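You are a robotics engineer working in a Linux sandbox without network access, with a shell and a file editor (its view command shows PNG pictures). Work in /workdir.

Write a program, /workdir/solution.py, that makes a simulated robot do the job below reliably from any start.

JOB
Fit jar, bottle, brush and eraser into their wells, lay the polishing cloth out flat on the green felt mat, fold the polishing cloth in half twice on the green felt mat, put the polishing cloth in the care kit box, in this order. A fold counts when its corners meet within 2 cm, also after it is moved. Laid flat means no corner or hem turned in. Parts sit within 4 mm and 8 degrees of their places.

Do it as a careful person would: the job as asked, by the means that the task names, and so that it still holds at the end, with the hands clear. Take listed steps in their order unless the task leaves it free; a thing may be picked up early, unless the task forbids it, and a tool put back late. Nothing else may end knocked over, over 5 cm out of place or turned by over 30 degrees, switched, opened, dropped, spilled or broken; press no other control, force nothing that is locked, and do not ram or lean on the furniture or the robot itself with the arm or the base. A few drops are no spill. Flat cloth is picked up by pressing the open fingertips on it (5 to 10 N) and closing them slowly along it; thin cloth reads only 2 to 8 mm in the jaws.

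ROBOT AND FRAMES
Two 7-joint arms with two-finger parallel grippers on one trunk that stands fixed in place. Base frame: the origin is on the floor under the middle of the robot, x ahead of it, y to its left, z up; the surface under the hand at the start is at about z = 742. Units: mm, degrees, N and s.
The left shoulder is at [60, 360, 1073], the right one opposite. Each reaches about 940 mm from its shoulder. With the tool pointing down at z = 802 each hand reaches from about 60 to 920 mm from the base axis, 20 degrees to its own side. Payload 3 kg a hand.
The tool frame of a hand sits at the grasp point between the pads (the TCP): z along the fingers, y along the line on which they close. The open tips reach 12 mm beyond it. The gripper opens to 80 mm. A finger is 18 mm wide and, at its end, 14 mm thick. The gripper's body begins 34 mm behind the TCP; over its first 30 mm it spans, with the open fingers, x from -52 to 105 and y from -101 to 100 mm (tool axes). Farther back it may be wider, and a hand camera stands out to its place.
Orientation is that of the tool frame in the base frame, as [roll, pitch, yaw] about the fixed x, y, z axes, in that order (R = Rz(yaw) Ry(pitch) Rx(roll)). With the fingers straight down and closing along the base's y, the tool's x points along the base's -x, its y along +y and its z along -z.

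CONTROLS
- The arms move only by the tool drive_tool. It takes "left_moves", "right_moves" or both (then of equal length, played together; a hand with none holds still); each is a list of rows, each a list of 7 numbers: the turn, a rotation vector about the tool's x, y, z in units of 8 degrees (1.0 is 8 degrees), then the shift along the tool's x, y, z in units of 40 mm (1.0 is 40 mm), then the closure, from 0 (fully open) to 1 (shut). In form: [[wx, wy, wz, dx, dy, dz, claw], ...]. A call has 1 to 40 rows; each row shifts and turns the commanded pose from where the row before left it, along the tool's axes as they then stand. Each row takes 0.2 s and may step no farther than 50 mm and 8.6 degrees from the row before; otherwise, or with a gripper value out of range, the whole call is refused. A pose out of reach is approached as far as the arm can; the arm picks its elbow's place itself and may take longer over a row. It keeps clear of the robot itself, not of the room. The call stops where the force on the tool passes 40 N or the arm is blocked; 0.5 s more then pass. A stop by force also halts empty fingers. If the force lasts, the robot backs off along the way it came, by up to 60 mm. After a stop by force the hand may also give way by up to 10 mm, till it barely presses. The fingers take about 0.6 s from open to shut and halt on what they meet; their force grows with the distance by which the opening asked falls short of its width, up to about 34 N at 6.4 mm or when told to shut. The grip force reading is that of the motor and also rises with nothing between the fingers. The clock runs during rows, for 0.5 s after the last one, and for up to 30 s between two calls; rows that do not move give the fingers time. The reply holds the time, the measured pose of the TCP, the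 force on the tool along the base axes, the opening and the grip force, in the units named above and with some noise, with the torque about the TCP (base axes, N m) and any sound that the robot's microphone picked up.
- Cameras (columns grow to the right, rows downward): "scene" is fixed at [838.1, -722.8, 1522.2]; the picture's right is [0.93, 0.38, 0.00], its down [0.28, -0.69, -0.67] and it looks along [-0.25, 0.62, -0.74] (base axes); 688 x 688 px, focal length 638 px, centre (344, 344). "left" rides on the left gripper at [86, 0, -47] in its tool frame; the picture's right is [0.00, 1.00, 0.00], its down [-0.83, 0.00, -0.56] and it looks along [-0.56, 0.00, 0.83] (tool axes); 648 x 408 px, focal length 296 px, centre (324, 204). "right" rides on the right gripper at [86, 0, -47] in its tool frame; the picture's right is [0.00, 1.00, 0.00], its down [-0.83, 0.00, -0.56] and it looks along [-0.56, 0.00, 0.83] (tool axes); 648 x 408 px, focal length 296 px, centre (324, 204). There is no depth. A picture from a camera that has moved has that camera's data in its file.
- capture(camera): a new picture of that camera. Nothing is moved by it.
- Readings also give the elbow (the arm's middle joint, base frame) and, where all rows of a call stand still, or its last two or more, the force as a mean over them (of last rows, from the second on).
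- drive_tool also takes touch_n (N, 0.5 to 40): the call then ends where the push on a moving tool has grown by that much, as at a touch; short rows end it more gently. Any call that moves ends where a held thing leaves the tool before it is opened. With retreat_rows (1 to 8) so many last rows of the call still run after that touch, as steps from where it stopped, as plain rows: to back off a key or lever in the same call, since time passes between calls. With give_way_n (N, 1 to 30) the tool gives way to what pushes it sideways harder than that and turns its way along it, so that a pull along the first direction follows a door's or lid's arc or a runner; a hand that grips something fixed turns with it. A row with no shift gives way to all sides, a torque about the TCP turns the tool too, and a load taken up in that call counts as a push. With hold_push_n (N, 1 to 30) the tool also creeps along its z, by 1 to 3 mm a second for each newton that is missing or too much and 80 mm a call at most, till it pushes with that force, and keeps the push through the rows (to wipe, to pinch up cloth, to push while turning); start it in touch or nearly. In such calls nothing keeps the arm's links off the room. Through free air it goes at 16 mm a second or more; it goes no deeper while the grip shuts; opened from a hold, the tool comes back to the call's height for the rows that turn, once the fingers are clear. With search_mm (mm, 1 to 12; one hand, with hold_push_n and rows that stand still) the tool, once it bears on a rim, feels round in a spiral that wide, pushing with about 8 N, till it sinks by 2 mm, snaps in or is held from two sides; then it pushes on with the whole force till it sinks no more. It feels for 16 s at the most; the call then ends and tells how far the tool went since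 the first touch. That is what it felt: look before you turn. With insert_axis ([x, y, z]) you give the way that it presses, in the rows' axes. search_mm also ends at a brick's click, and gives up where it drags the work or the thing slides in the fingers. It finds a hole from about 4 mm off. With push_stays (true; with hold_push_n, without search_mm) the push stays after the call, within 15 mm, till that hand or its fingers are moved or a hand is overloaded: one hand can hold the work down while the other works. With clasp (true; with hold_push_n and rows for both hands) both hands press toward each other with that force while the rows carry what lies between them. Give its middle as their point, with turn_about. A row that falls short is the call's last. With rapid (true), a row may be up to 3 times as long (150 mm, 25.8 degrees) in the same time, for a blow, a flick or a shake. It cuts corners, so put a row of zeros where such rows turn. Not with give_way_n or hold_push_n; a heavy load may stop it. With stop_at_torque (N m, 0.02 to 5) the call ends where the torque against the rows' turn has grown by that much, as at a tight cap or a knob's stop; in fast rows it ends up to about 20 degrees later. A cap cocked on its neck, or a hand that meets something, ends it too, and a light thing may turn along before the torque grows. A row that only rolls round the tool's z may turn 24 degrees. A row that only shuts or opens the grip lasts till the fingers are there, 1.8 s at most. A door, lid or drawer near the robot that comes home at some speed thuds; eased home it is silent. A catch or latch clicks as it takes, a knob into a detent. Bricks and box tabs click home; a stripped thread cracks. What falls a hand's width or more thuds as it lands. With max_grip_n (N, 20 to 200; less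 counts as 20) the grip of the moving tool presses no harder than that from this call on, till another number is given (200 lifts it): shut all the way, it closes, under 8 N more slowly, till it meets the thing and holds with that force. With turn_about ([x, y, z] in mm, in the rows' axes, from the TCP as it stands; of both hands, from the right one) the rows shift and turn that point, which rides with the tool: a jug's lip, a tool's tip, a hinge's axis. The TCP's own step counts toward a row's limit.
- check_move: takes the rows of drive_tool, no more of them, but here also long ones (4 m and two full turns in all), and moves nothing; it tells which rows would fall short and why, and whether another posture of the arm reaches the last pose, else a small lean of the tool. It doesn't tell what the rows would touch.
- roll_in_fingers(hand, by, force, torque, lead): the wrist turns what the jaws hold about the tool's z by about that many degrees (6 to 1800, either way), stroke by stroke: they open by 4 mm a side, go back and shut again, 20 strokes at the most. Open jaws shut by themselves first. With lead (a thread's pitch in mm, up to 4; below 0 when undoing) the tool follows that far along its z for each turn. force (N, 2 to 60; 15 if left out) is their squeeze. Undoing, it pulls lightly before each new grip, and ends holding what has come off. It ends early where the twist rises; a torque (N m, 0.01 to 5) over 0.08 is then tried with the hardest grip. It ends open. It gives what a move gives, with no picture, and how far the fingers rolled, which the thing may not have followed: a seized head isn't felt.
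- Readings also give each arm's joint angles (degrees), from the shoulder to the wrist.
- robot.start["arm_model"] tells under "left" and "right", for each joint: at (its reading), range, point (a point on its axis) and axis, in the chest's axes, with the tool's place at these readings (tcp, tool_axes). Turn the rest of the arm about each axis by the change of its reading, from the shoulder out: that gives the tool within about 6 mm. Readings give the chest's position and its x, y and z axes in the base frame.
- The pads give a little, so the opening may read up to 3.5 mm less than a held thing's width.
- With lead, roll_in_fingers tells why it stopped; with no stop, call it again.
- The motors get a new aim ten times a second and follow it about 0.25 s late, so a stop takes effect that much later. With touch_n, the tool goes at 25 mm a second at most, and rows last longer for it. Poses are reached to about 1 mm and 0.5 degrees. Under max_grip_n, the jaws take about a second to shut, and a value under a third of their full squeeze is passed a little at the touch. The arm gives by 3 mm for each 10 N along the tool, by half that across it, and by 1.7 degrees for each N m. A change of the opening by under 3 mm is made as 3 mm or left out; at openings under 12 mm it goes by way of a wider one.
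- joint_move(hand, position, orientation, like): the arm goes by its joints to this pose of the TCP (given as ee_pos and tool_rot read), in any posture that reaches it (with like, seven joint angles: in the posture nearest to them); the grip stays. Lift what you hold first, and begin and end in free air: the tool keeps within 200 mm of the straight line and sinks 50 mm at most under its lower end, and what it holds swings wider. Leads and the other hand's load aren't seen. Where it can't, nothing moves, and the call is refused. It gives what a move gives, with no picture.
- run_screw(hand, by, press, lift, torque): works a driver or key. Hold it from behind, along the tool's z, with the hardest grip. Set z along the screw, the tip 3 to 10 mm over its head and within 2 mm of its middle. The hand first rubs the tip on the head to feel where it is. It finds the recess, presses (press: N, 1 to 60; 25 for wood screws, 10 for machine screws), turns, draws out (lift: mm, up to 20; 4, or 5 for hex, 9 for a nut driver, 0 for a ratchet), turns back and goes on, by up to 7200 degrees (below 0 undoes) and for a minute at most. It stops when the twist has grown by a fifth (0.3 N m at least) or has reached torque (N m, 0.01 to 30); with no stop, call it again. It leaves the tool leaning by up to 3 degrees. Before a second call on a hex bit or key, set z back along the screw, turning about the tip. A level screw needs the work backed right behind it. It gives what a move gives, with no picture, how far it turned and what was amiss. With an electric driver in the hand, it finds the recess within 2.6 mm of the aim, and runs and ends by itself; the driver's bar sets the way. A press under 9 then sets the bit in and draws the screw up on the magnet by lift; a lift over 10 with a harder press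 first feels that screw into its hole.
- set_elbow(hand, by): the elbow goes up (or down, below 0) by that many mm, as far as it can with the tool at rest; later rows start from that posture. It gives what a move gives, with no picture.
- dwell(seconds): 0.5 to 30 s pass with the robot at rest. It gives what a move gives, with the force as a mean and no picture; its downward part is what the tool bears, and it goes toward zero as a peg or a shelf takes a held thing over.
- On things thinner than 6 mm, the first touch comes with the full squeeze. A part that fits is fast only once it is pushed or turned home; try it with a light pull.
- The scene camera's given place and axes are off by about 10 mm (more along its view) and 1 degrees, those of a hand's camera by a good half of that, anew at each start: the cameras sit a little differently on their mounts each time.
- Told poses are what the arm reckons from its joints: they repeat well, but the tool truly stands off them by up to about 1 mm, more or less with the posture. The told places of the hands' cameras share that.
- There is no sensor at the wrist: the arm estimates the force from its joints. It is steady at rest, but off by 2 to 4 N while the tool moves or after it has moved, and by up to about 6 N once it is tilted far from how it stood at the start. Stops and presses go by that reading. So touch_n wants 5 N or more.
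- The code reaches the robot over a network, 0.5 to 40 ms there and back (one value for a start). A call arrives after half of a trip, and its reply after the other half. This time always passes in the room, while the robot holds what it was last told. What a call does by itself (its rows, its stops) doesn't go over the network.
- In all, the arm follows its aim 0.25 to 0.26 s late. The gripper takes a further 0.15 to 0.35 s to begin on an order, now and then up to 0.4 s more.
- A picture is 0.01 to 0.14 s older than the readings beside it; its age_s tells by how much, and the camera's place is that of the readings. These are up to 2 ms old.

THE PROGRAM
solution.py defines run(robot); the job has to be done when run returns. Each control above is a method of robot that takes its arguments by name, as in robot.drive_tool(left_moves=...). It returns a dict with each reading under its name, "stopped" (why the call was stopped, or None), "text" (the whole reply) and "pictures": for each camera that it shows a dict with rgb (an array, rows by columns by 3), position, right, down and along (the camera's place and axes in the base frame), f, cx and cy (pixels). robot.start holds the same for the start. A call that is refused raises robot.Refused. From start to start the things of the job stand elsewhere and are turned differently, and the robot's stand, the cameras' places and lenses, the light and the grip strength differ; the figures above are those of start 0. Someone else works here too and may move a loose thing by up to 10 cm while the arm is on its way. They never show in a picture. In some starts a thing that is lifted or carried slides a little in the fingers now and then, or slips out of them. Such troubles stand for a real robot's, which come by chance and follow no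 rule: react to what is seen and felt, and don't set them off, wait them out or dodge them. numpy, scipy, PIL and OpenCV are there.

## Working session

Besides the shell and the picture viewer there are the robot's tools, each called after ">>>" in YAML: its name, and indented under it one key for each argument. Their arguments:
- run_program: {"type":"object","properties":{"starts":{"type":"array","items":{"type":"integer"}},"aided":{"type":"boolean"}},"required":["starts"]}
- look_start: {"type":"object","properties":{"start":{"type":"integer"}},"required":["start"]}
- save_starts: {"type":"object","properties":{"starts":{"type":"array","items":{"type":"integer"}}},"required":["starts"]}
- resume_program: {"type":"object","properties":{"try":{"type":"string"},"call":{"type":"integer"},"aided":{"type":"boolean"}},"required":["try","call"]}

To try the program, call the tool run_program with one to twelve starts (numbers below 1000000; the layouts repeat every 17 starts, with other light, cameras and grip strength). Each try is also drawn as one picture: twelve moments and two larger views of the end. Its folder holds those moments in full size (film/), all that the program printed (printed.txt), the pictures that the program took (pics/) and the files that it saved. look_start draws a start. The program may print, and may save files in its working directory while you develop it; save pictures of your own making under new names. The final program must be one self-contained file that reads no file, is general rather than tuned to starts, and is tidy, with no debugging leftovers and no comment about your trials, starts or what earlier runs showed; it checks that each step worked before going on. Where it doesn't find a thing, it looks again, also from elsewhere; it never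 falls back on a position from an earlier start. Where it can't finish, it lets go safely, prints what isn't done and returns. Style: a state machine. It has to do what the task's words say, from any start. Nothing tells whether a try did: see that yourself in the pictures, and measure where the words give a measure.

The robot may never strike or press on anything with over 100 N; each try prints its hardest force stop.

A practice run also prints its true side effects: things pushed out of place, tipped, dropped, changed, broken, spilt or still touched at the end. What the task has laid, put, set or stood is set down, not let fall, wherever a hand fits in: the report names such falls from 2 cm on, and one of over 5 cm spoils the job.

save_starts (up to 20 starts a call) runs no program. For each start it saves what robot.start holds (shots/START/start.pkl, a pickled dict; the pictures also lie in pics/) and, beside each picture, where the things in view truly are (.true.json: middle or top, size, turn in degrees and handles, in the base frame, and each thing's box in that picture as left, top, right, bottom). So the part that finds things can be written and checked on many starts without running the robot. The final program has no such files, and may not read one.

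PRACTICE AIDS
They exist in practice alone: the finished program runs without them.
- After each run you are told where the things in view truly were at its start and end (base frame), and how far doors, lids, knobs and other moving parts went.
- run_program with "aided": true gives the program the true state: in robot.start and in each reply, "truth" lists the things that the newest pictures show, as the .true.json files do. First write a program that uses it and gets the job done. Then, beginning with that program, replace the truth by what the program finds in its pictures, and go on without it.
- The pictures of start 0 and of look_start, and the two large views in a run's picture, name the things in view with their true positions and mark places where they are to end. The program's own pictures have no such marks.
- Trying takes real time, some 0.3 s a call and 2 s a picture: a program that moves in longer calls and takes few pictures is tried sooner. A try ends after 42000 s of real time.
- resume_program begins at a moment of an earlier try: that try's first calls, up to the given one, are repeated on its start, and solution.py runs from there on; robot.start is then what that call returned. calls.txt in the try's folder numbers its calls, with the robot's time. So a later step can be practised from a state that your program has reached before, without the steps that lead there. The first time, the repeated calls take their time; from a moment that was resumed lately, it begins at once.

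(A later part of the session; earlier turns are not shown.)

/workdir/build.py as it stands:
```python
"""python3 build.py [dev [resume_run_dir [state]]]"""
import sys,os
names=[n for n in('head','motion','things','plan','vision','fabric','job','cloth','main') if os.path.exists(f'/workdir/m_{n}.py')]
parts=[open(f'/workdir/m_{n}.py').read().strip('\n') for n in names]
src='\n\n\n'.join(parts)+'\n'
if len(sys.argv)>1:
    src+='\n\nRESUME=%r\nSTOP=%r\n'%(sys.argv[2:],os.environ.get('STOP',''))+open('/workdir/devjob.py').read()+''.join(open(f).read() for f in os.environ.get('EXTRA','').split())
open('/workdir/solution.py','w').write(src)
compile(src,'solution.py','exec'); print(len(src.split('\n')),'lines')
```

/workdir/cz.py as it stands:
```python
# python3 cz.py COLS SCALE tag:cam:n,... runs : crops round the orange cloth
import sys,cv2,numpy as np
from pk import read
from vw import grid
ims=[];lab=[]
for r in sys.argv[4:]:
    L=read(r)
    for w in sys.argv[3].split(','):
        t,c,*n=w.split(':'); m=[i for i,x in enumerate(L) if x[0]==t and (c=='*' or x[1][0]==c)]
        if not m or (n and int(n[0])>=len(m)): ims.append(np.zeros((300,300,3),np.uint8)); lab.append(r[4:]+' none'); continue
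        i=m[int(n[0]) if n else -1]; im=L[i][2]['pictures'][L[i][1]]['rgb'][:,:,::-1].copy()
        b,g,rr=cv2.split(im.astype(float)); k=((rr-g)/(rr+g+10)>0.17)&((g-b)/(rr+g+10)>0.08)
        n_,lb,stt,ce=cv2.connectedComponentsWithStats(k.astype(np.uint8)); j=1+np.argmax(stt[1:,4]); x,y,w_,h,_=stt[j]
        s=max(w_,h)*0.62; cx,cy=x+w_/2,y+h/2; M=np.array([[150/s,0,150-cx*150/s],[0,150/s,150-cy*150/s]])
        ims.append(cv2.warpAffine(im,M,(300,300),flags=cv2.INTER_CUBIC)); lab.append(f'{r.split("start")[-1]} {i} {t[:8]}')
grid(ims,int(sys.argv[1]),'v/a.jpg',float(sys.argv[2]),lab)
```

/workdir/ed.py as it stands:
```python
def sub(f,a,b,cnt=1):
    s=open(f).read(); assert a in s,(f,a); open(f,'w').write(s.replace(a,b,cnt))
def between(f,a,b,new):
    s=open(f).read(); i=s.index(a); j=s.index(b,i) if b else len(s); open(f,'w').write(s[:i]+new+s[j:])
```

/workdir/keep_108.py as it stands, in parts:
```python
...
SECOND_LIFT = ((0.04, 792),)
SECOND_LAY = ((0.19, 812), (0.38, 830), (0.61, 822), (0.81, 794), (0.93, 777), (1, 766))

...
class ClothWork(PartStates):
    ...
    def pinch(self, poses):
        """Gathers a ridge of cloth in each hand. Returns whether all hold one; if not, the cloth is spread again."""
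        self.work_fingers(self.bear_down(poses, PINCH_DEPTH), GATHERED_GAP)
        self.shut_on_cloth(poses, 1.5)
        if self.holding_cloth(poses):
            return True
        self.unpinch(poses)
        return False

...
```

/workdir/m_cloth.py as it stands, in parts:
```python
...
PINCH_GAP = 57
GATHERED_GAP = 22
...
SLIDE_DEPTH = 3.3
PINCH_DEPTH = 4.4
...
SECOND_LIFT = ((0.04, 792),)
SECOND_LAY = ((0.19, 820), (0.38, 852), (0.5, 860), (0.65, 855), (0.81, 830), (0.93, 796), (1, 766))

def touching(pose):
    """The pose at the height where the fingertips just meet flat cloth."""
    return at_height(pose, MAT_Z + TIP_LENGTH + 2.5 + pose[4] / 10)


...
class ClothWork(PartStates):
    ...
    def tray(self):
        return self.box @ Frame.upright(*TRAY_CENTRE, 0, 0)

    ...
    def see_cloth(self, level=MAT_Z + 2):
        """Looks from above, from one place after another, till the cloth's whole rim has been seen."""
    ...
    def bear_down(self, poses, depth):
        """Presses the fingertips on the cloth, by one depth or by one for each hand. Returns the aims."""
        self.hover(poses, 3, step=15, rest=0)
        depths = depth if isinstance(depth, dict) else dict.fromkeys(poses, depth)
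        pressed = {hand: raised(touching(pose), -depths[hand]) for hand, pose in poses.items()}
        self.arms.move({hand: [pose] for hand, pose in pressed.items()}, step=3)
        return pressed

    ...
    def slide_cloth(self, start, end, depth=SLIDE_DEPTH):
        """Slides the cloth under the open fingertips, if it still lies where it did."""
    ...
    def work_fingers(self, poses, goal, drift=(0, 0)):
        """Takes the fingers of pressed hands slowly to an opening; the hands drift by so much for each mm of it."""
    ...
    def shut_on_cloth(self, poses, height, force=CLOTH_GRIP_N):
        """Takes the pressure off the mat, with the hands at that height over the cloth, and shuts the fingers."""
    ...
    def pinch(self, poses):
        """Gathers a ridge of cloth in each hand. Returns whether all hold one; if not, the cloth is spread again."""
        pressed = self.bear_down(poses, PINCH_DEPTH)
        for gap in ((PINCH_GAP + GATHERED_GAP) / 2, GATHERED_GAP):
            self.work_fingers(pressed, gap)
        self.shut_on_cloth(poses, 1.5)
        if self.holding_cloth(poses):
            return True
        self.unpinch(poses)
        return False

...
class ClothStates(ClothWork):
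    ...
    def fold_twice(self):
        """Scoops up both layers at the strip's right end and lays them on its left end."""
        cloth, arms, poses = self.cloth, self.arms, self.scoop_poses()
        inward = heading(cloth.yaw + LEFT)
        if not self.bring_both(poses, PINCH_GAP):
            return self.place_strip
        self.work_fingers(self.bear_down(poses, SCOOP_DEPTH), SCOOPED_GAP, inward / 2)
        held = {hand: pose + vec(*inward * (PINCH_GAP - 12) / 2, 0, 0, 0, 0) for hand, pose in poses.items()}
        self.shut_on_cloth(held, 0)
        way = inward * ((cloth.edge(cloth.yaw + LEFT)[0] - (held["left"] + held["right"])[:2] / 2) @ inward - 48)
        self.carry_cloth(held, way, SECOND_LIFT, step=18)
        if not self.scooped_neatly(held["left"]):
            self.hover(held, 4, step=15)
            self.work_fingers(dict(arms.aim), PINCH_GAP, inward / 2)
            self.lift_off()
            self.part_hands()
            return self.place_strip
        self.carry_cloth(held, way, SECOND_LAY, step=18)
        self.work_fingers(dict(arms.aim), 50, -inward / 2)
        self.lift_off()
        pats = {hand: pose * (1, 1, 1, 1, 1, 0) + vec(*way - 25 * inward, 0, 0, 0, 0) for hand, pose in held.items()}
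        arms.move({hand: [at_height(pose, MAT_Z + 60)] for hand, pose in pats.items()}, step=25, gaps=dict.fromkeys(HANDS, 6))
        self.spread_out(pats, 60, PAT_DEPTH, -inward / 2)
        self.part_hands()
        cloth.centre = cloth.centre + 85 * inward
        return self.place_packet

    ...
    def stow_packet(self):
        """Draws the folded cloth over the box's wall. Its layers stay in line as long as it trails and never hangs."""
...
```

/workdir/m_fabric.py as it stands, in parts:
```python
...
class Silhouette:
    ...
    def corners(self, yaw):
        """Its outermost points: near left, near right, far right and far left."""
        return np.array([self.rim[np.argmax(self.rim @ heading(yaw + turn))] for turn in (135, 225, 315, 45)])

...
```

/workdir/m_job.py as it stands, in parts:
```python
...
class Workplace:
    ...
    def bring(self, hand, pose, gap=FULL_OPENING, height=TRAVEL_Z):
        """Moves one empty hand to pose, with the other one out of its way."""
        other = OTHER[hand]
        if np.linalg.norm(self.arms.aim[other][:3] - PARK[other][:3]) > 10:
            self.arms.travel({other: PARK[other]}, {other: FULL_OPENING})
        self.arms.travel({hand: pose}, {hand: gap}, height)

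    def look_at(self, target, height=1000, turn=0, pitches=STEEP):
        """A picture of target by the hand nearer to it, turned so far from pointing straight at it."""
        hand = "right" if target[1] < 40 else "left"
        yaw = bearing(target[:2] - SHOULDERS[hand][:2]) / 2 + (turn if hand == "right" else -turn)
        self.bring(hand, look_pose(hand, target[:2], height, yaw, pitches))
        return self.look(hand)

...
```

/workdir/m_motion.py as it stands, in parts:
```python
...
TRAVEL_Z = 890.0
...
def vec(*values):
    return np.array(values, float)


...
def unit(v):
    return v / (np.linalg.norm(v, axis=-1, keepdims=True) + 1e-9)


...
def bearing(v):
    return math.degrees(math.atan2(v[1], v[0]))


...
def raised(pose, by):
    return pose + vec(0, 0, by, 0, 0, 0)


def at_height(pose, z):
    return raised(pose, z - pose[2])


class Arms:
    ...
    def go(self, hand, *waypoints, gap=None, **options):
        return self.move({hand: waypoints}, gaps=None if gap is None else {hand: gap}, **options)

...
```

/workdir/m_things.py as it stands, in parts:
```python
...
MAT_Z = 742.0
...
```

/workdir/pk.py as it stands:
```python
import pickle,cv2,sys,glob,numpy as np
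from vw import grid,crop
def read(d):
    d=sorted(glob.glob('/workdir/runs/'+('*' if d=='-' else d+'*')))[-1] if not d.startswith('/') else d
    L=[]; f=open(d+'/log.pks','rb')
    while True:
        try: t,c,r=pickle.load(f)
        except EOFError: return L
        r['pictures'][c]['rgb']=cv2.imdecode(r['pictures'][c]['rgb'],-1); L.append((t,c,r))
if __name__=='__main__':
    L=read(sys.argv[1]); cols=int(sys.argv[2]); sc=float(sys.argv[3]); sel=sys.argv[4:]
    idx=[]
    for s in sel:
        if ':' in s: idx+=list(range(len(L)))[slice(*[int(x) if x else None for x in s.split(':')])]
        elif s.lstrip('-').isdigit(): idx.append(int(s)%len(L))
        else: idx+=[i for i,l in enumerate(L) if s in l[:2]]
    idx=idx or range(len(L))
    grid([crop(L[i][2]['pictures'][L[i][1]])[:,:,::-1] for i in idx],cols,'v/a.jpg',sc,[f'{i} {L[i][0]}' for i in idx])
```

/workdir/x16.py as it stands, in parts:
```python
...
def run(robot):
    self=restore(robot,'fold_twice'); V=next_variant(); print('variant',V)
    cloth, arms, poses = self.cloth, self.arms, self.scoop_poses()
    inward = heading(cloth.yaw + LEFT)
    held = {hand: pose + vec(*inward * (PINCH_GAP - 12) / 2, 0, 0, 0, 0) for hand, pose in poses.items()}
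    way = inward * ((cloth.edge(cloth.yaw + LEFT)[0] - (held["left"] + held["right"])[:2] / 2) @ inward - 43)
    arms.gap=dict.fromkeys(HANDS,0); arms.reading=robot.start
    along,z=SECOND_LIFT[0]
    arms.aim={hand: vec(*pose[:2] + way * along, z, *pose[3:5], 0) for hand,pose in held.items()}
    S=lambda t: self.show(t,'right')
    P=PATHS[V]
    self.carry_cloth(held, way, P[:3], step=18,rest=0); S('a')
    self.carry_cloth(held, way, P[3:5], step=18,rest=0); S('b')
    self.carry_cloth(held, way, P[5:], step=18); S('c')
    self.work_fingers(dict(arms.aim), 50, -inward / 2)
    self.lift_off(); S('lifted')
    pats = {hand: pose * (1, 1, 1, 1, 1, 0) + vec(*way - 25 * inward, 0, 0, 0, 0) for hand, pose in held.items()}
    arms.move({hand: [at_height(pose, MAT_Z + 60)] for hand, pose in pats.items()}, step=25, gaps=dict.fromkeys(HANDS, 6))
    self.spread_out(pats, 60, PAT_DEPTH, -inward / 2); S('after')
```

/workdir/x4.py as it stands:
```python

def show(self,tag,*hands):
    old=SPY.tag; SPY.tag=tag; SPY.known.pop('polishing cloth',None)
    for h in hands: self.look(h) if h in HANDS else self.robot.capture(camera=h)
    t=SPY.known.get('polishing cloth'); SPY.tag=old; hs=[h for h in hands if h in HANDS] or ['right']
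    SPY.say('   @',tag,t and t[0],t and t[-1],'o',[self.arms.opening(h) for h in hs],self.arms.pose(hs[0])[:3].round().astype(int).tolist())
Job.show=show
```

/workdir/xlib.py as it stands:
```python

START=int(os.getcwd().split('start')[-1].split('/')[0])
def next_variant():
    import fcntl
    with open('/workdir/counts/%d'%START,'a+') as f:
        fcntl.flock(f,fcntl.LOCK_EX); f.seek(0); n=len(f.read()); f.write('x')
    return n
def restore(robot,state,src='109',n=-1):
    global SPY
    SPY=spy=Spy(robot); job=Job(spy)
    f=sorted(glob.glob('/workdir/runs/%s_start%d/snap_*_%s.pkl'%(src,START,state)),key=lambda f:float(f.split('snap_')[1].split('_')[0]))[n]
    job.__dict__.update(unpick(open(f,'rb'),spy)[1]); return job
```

View /workdir/v/a.jpg

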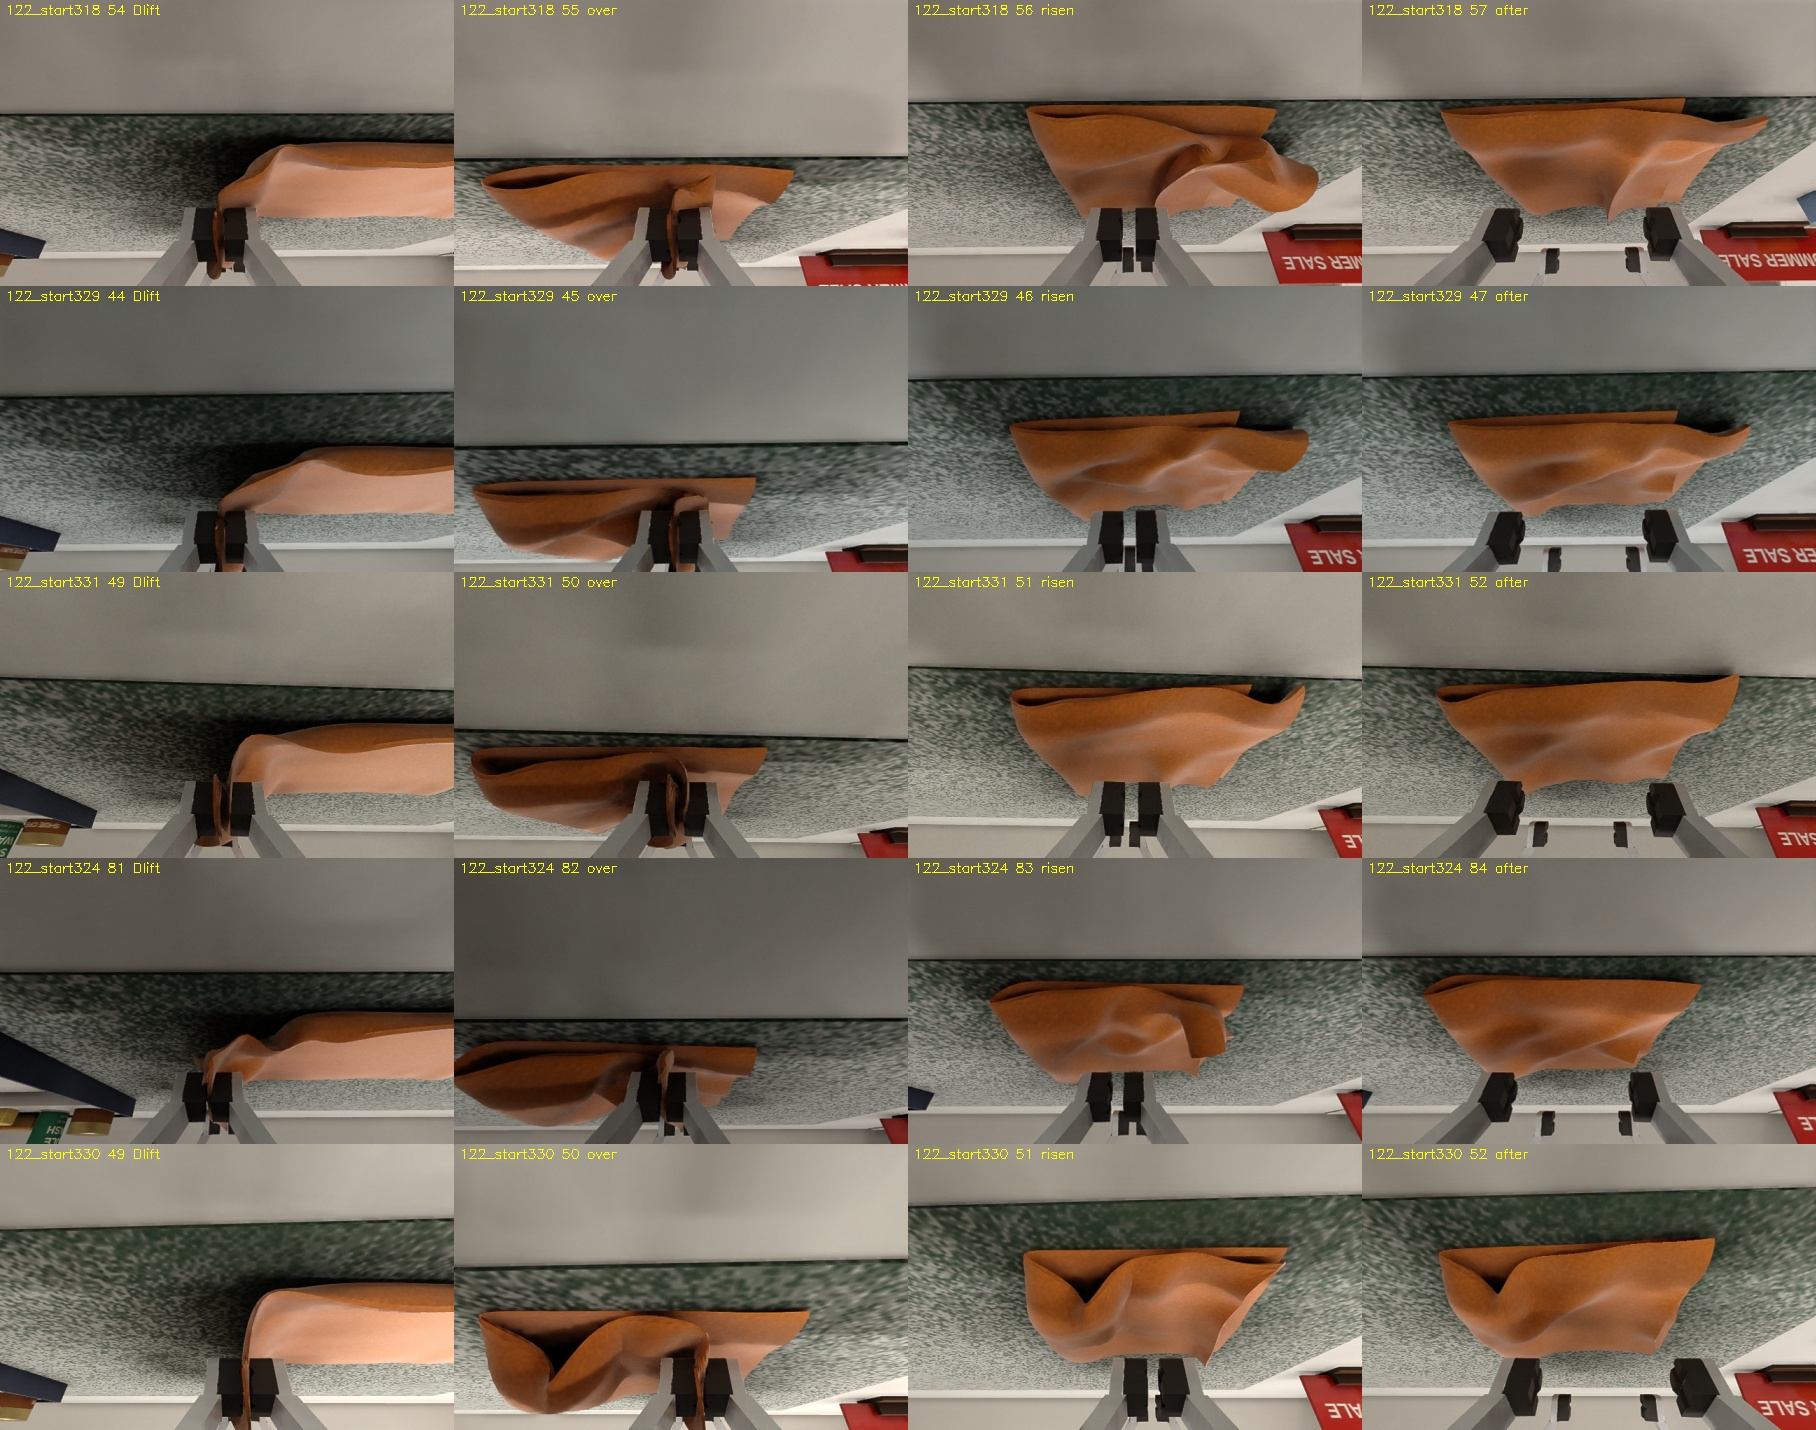

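```bash
cd /workdir && for f in runs/*/solution.py; do r=$(echo $f | cut -d/ -f2); python3 - "$f" "$r" <<'E'
import sys,re,hashlib
s=open(sys.argv[1]).read()
m=re.findall(r'def (take_packet|lift_packet|stow_packet|stow_cloth|grab\w*)\(self[^\n]*\n\s+"""([^\n]*)',s)
print(sys.argv[2].split('_')[0],' | '.join(a+': '+b[:100] for a,b in m))
E
done 2>/dev/null | uniq | awk '{k=$0; sub(/^[0-9]+ /,"",k); if(k!=p) print; p=k}' | cut -c1-260; for f in x*.py e*.py; do echo "$f: $(grep -c . $f) $(grep -h -m2 -E 'def |#' $f | tr '\n' ' ' | cut -c1-140)"; done; grep -l -i "open corner\|open_corner\|loose corner" *.py *.txt
```

```text
086 take_packet: Shuts the fingers across the corner where the two creases meet.""" | stow_packet: Draws the folded cloth over the box's wall. Its layers stay in line as long as it trails and never h
x1.py: 44 def tr(job,tag,hand='left'): def bear(a,poses,force): 
x10.py: 49 def tell(self,tag): def fold_twice(self): 
x11.py: 30 def release_cloth(self,poses,away): def carry_cloth(self,poses,way,rows,**k): 
x12.py: 28 def carry_cloth(self,poses,way,rows,**k): def spread_out(self,*a): 
x13.py: 13 def carry_cloth(self,poses,way,rows,**k): def spread_out(self,*a): 
x14.py: 6 def carry_cloth(self,poses,way,rows,**k): 
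x15.py: 24 def run(robot): 
x16.py: 22 def run(robot): 
x17.py: 19 def run(robot): 
x2.py: 40 def tr(job,tag,hand='left'): def bear(a,poses,force): 
x3.py: 58 def tap(self,point,facing,floor,depth,yaw,pitch=0):     def at(way,z): return vec(*point+out*(way-pitch/5),z,yaw,pitch,0) 
x4.py: 6 def show(self,tag,*hands): 
x5.py: 35 def grasp_apex(self): def stow_cloth(self): 
x6.py: 45 def fold_twice(self):     def at(h,gap,z=MAT_Z+45,way=0,lean=None): 
x7.py: 11 def carry_shown(self,poses,inward,rows,**k): def rel_shown(self,*a): 
x8.py: 90 def fold_twice(self): def squeeze(self,cloth,direction,floor,gaps,tag): 
x9.py: 81 def place_strip(self): def fold_twice(self): 
xlib.py: 11 def next_variant(): def restore(robot,state,src='109',n=-1): 
e1.py: 13 between('m_job.py','    def check_box(self, view):','    def sits_in_well','''    def check_box(self, *views): 
e2.py: 110 between(f,'    def free_corner(self):','    def centre_cloth','''    def free_corner(self): sub(f,'''    def lift_off(self):''','''    def p
e3.py: 63 between(f,'    def smooth_cloth(self):','    def centre_cloth','''    def smooth_cloth(self):     def free_corner(self): 
e4.py: 17     def unpinch(self, poses): 
ed.py: 4 def sub(f,a,b,cnt=1): def between(f,a,b,new): 
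e2.py
keep_108.py
m_cloth.py
solution.py
old_cloth8.txt
old_cloth9.txt
```

```bash
cd /workdir && python3 cz.py 6 1.0 take_packet:r:0,take_packet:r:1,check_packet:r:0,check_packet:r:1 109_start315 109_start316 109_start318 109_start319 109_start322 109_start1006; grep -h "> cloth" runs/109_start31[568]/trace.txt | grep "share 0.2" | cut -c1-170
```

```text
   > cloth share 0.256 yaw 1.1 [603. 191.] [[524, 262], [532, 132], [682, 117], [667, 269]] [130, 151, 153, 143, 214, 192] TRUE ([9, 4, 13, 10, 7, 13], (0.26, 779.0))
   > cloth share 0.259 yaw 1.1 [ 628. -101.] [[550, -30], [558, -157], [704, -174], [693, -22]] [127, 147, 152, 143, 211, 191] TRUE ([8, 3, 12, 10, 6, 14], (0.28, 779.0))
   > cloth share 0.254 yaw 0.0 [ 626. -101.] [[549, -29], [556, -155], [704, -172], [694, -25]] [126, 149, 147, 145, 211, 190] TRUE ([11, 8, 5, 3, 8, 10], (0.26, 780.0))
   > cloth share 0.264 yaw 4.1 [605. 197.] [[517, 257], [529, 137], [686, 125], [674, 277]] [121, 157, 152, 158, 214, 202] TRUE ([12, 14, 5, 11, 11, 16], (0.26, 780.0))
   > cloth share 0.265 yaw -0.5 [611.   2.] [[531, 71], [529, -50], [685, -76], [688, 76]] [121, 158, 152, 157, 213, 203] TRUE ([11, 14, 5, 10, 10, 15], (0.27, 779.0))
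   > cloth share 0.262 yaw 0.0 [611.   1.] [[531, 72], [529, -51], [686, -74], [685, 77]] [123, 159, 151, 154, 213, 202] TRUE ([11, 11, 6, 7, 9, 13], (0.27, 779.0))
   > cloth share 0.255 yaw 0.0 [584. 225.] [[504, 295], [509, 177], [661, 147], [656, 299]] [118, 155, 152, 152, 216, 191] TRUE ([11, 11, 6, 7, 10, 10], (0.26, 777.0))
   > cloth share 0.261 yaw 0.0 [612. -53.] [[531, 14], [538, -103], [687, -129], [685, 24]] [117, 151, 153, 154, 212, 194] TRUE ([10, 10, 6, 6, 11, 9], (0.27, 777.0))
   > cloth share 0.256 yaw 0.0 [611. -53.] [[531, 15], [539, -103], [687, -128], [684, 21]] [118, 150, 149, 153, 212, 191] TRUE ([18, 16, 3, 2, 4, 17], (0.26, 777.0))
```

View /workdir/v/a.jpg

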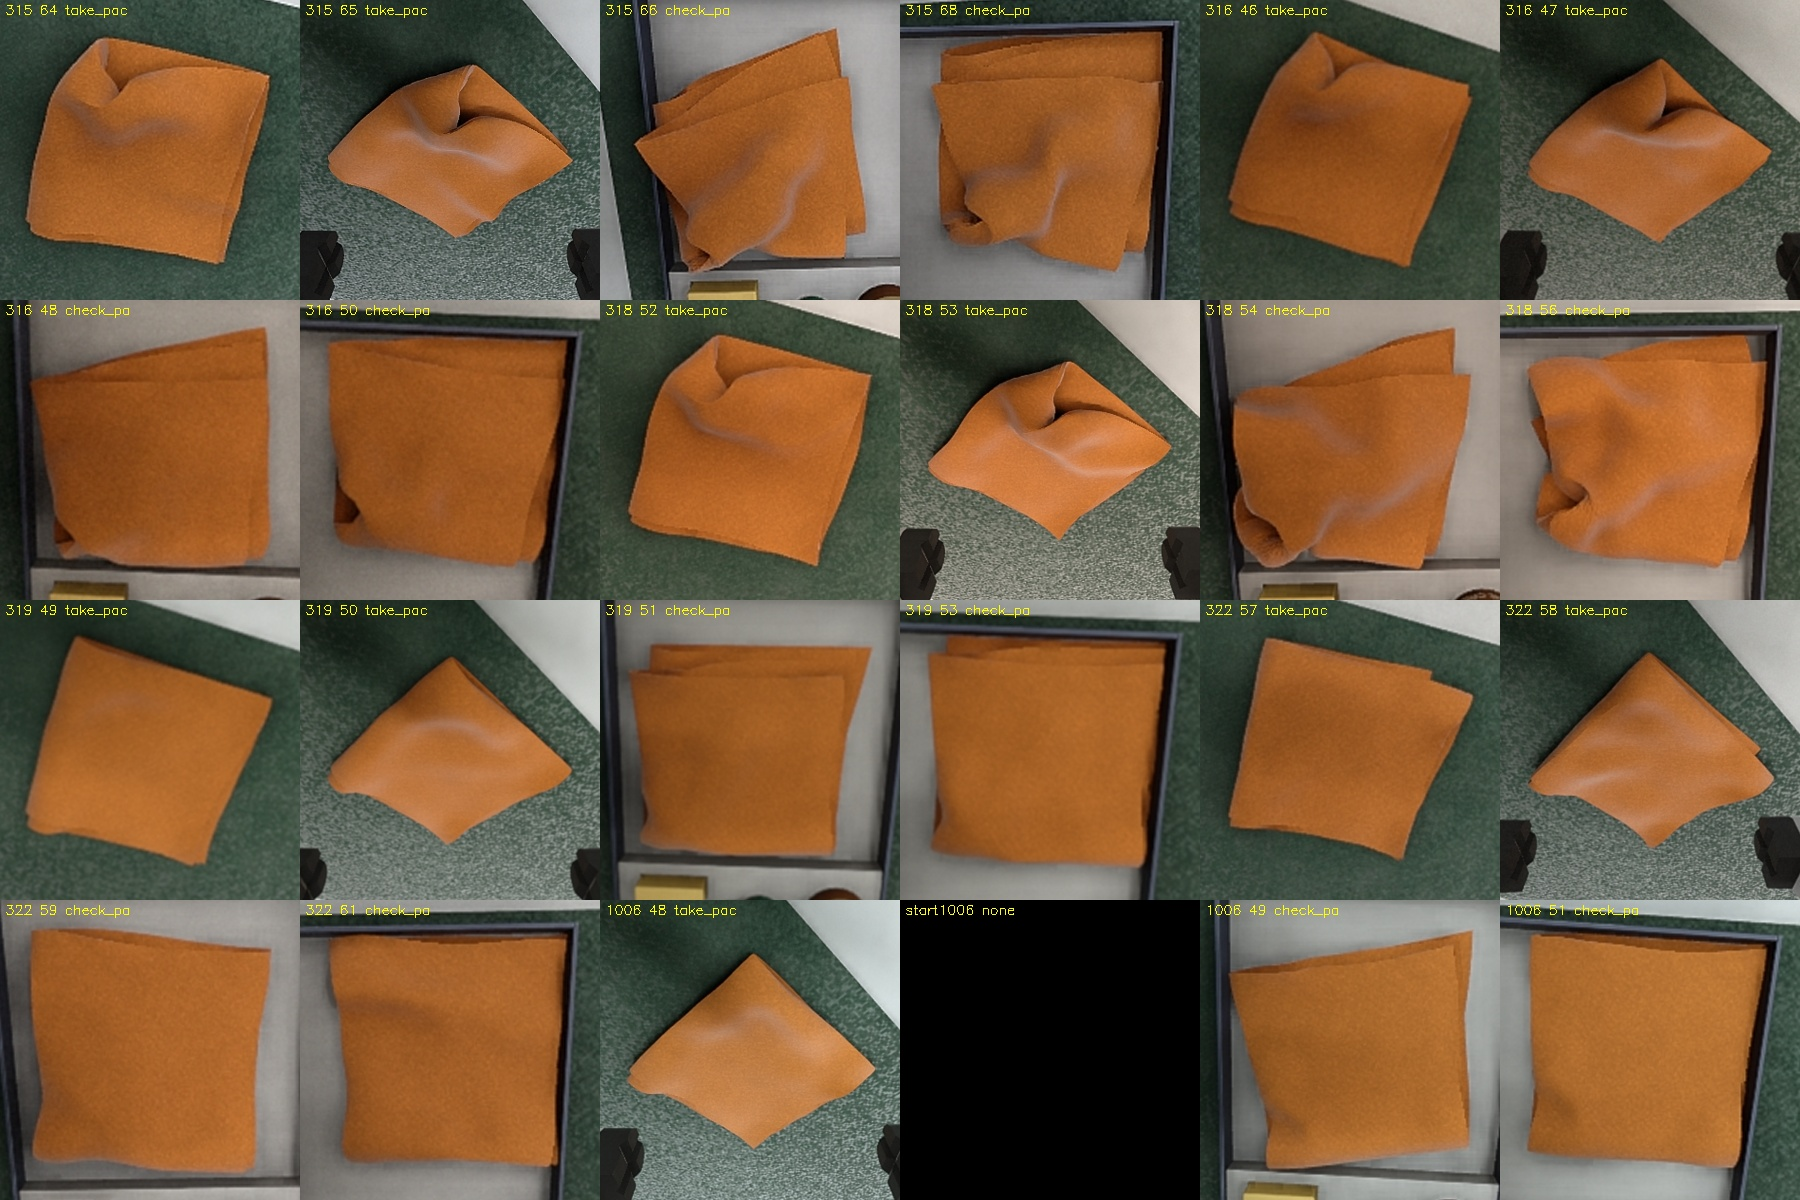

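```bash
cd /workdir && python3 - <<'E'
from ed import *
f='m_cloth.py'
sub(f,"SECOND_LAY = ((0.19, 820), (0.38, 852), (0.5, 860), (0.65, 855), (0.81, 830), (0.93, 796), (1, 766))","SECOND_LAY = ((0.19, 812), (0.38, 830), (0.61, 822), (0.81, 794), (0.93, 777), (1, 766))")
sub(f,"@ inward - 48)","@ inward - 43)")
sub(f,"""        pressed = self.bear_down(poses, PINCH_DEPTH)
        for gap in ((PINCH_GAP + GATHERED_GAP) / 2, GATHERED_GAP):
            self.work_fingers(pressed, gap)
""","""        self.work_fingers(self.bear_down(poses, PINCH_DEPTH), GATHERED_GAP)
""")
E
python3 build.py && diff solution.py keep_108.py; cat x16.py; grep -n "== square_packet\|== take_packet" runs/109_start*/trace.txt
```

```text
1862 lines
PATHS=[((0.19,812),(0.38,842),(0.5,852),(0.65,846),(0.81,820),(0.93,790),(1,766)),
       ((0.19,820),(0.38,852),(0.5,862),(0.65,858),(0.81,834),(0.93,800),(1,766)),
       ((0.19,812),(0.38,834),(0.5,840),(0.65,834),(0.81,810),(0.93,784),(1,766))]
def run(robot):
    self=restore(robot,'fold_twice'); V=next_variant(); print('variant',V)
    cloth, arms, poses = self.cloth, self.arms, self.scoop_poses()
    inward = heading(cloth.yaw + LEFT)
    held = {hand: pose + vec(*inward * (PINCH_GAP - 12) / 2, 0, 0, 0, 0) for hand, pose in poses.items()}
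    way = inward * ((cloth.edge(cloth.yaw + LEFT)[0] - (held["left"] + held["right"])[:2] / 2) @ inward - 43)
    arms.gap=dict.fromkeys(HANDS,0); arms.reading=robot.start
    along,z=SECOND_LIFT[0]
    arms.aim={hand: vec(*pose[:2] + way * along, z, *pose[3:5], 0) for hand,pose in held.items()}
    S=lambda t: self.show(t,'right')
    P=PATHS[V]
    self.carry_cloth(held, way, P[:3], step=18,rest=0); S('a')
    self.carry_cloth(held, way, P[3:5], step=18,rest=0); S('b')
    self.carry_cloth(held, way, P[5:], step=18); S('c')
    self.work_fingers(dict(arms.aim), 50, -inward / 2)
    self.lift_off(); S('lifted')
    pats = {hand: pose * (1, 1, 1, 1, 1, 0) + vec(*way - 25 * inward, 0, 0, 0, 0) for hand, pose in held.items()}
    arms.move({hand: [at_height(pose, MAT_Z + 60)] for hand, pose in pats.items()}, step=25, gaps=dict.fromkeys(HANDS, 6))
    self.spread_out(pats, 60, PAT_DEPTH, -inward / 2); S('after')
runs/109_start1002/trace.txt:643:== square_packet  (after call 315)
runs/109_start1002/trace.txt:662:== take_packet  (after call 331)
runs/109_start1004/trace.txt:620:== square_packet  (after call 305)
runs/109_start1004/trace.txt:638:== take_packet  (after call 319)
runs/109_start1006/trace.txt:401:== square_packet  (after call 205)
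runs/109_start1006/trace.txt:419:== take_packet  (after call 219)
runs/109_start315/trace.txt:534:== square_packet  (after call 262)
runs/109_start315/trace.txt:551:== take_packet  (after call 276)
runs/109_start316/trace.txt:401:== square_packet  (after call 207)
runs/109_start316/trace.txt:420:== take_packet  (after call 223)
runs/109_start317/trace.txt:413:== square_packet  (after call 212)
runs/109_start317/trace.txt:431:== take_packet  (after call 226)
runs/109_start318/trace.txt:454:== square_packet  (after call 238)
runs/109_start318/trace.txt:473:== take_packet  (after call 254)
runs/109_start319/trace.txt:435:== square_packet  (after call 227)
runs/109_start319/trace.txt:453:== take_packet  (after call 241)
runs/109_start321/trace.txt:571:== square_packet  (after call 279)
runs/109_start321/trace.txt:589:== take_packet  (after call 293)
runs/109_start322/trace.txt:478:== square_packet  (after call 244)
runs/109_start322/trace.txt:497:== take_packet  (after call 260)
runs/109_start323/trace.txt:446:== square_packet  (after call 223)
runs/109_start323/trace.txt:464:== take_packet  (after call 237)
```

```bash
cd /workdir && cat > x18.py <<'E'
def run(robot):
    self=restore(robot,'take_packet'); V=next_variant(); print('variant',V)
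    arms=self.arms; arms.reading=robot.start; SPY.tag='turn'
    start=self.tray((-5,320,0))[:2]
    for k in range(2):
        cloth=self.see_cloth(MAT_Z+6)
        self.slide_cloth(vec(*cloth.centre,cloth.yaw),vec(*start,90))
    SPY.tag='take'
    cloth=self.see_cloth(MAT_Z+6)
    _, tip, _, far = cloth.corners(cloth.yaw)
    pose = touching(vec(*tip + 26 * unit(far - tip), 0, bearing(far - tip), 0, 0))
    self.bring("right", at_height(pose, TRAVEL_Z))
    arms.go("right", raised(pose, 35), rest=0)
    self.work_fingers(self.bear_down({"right": pose}, SLIDE_DEPTH), GATHERED_GAP)
    self.shut_on_cloth({"right": pose}, -0.5, 200)
    self.show('held','right','scene')
    self.stow_packet()
    self.show('let','right')
    self.look_at(self.tray((-20, 0, 0)), 1000); self.show('end','right')
E
rm -rf counts; mkdir counts; EXTRA="x4.py xlib.py x18.py" python3 build.py dev
```

```text
1976 lines
```

>>> resume_program:
  try: "109_start315"
  call: 276
  aided: true

```text
start 315: the program ran to its end; ended at 464 s after 43 calls; force stops 0; side effects: none; picture: runs/123_start315/film.png
truly, at the start (base frame, mm): shoe cream jar middle [517.0, 16.0, 763.0], turned 84.0 degrees; sole wash bottle middle [618.0, -121.0, 788.0], turned 137.0 degrees; polish brush middle [494.0, -106.0, 760.0], turned -112.0 degrees; suede eraser middle [749.0, -63.0, 758.0], turned -34.0 degrees; polishing cloth middle [725.0, 167.0, 753.0], its own corners [[631.0, 264.0, 744.0], [546.0, 163.0, 743.0], [826.0, 99.0, 743.0], [900.0, 189.0, 748.0]], 39% lying open; green felt mat top [710.0, -115.0, 742.0], turned 90.0 degrees; care kit box top [616.0, -420.0, 746.0], turned -90.0 degrees; care kit box middle [655.0, -420.0, 755.0], turned -90.0 degrees
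truly, at the end (base frame, mm): shoe cream jar middle [768.0, -358.0, 771.0], turned 98.0 degrees; sole wash bottle middle [765.0, -417.0, 796.0], turned 73.0 degrees; polish brush middle [779.0, -484.0, 768.0], turned -91.0 degrees; suede eraser middle [741.0, -482.0, 766.0], turned -92.0 degrees; polishing cloth middle [652.0, -417.0, 760.0], its own corners [[723.0, -488.0, 747.0], [725.0, -480.0, 778.0], [730.0, -483.0, 776.0], [731.0, -474.0, 765.0]], 22% lying open; green felt mat top [710.0, -115.0, 742.0], turned 90.0 degrees; care kit box top [624.0, -421.0, 746.0], turned -92.0 degrees; care kit box middle [663.0, -423.0, 755.0], turned -92.0 degrees; number one cube middle [580.0, 440.0, 754.0], turned -96.0 degrees; dune style block middle [580.0, 530.0, 754.0], turned -90.0 degrees; harbour style block middle [642.0, 445.0, 754.0], turned -87.0 degrees; number zero cube middle [642.0, 530.0, 754.0], turned -82.0 degrees; meadow style block middle [704.0, 530.0, 754.0], turned -88.0 degrees; sale header middle [780.0, 460.0, 781.0], turned -90.0 degrees; header rack middle [780.0, 460.0, 750.0], turned -90.0 degrees
variant 0
```

```bash
cd /workdir && grep -E '@|> cloth|truth polishing|stopped' runs/123_start315/trace.txt | cut -c1-200; python3 cz.py 3 1.6 turn:*:0,turn:*:2,take:*:0,held:r,let:r,end:r 123_start315
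```

```text
     truth polishing cloth [[699, -27, 743], [695, -30, 753], [694, -24, 748], [696, -26, 744]] 0.26 780.0
   > cloth share 0.255 yaw 0.8 [ 626. -101.] [[549, -29], [555, -154], [703, -174], [694, -25]] [125, 149, 149, 145, 212, 190] TRUE ([11, 8, 5, 3, 8, 10], (0.26, 780.0))
     truth polishing cloth [[556, -23, 743], [562, -22, 752], [556, -22, 749], [553, -27, 744]] 0.26 773.0
   > cloth share 0.259 yaw -1.4 [628. -99.] [[557, -22], [554, -175], [680, -176], [706, -28]] [153, 126, 150, 149, 197, 211] TRUE ([11, 7, 8, 5, 6, 13], (0.26, 773.0))
     truth polishing cloth [[552, -172, 743], [551, -166, 753], [551, -172, 749], [557, -175, 744]] 0.25 773.0
   > cloth share 0.259 yaw -2.2 [ 628. -102.] [[558, -23], [551, -173], [705, -178], [708, -51]] [150, 154, 127, 153, 214, 199] TRUE ([12, 7, 8, 6, 6, 14], (0.25, 773.0))
     truth polishing cloth [[554, -172, 743], [560, -170, 779], [557, -176, 774], [558, -168, 749]] 0.22 789.0
   @ held [[554, -172, 743], [560, -170, 779], [557, -176, 774], [558, -168, 749]] 789.0 o [5.3] [571, -157, 756]
     truth polishing cloth [[723, -488, 747], [725, -480, 778], [730, -483, 776], [731, -474, 765]] 0.22 788.0
   @ let [[723, -488, 747], [725, -480, 778], [730, -483, 776], [731, -474, 765]] 788.0 o [24.3] [695, -497, 893]
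     truth polishing cloth [[723, -488, 747], [725, -480, 778], [730, -483, 776], [731, -474, 765]] 0.22 788.0
   @ end [[723, -488, 747], [725, -480, 778], [730, -483, 776], [731, -474, 765]] 788.0 o [80.0] [632, -422, 1000]
```

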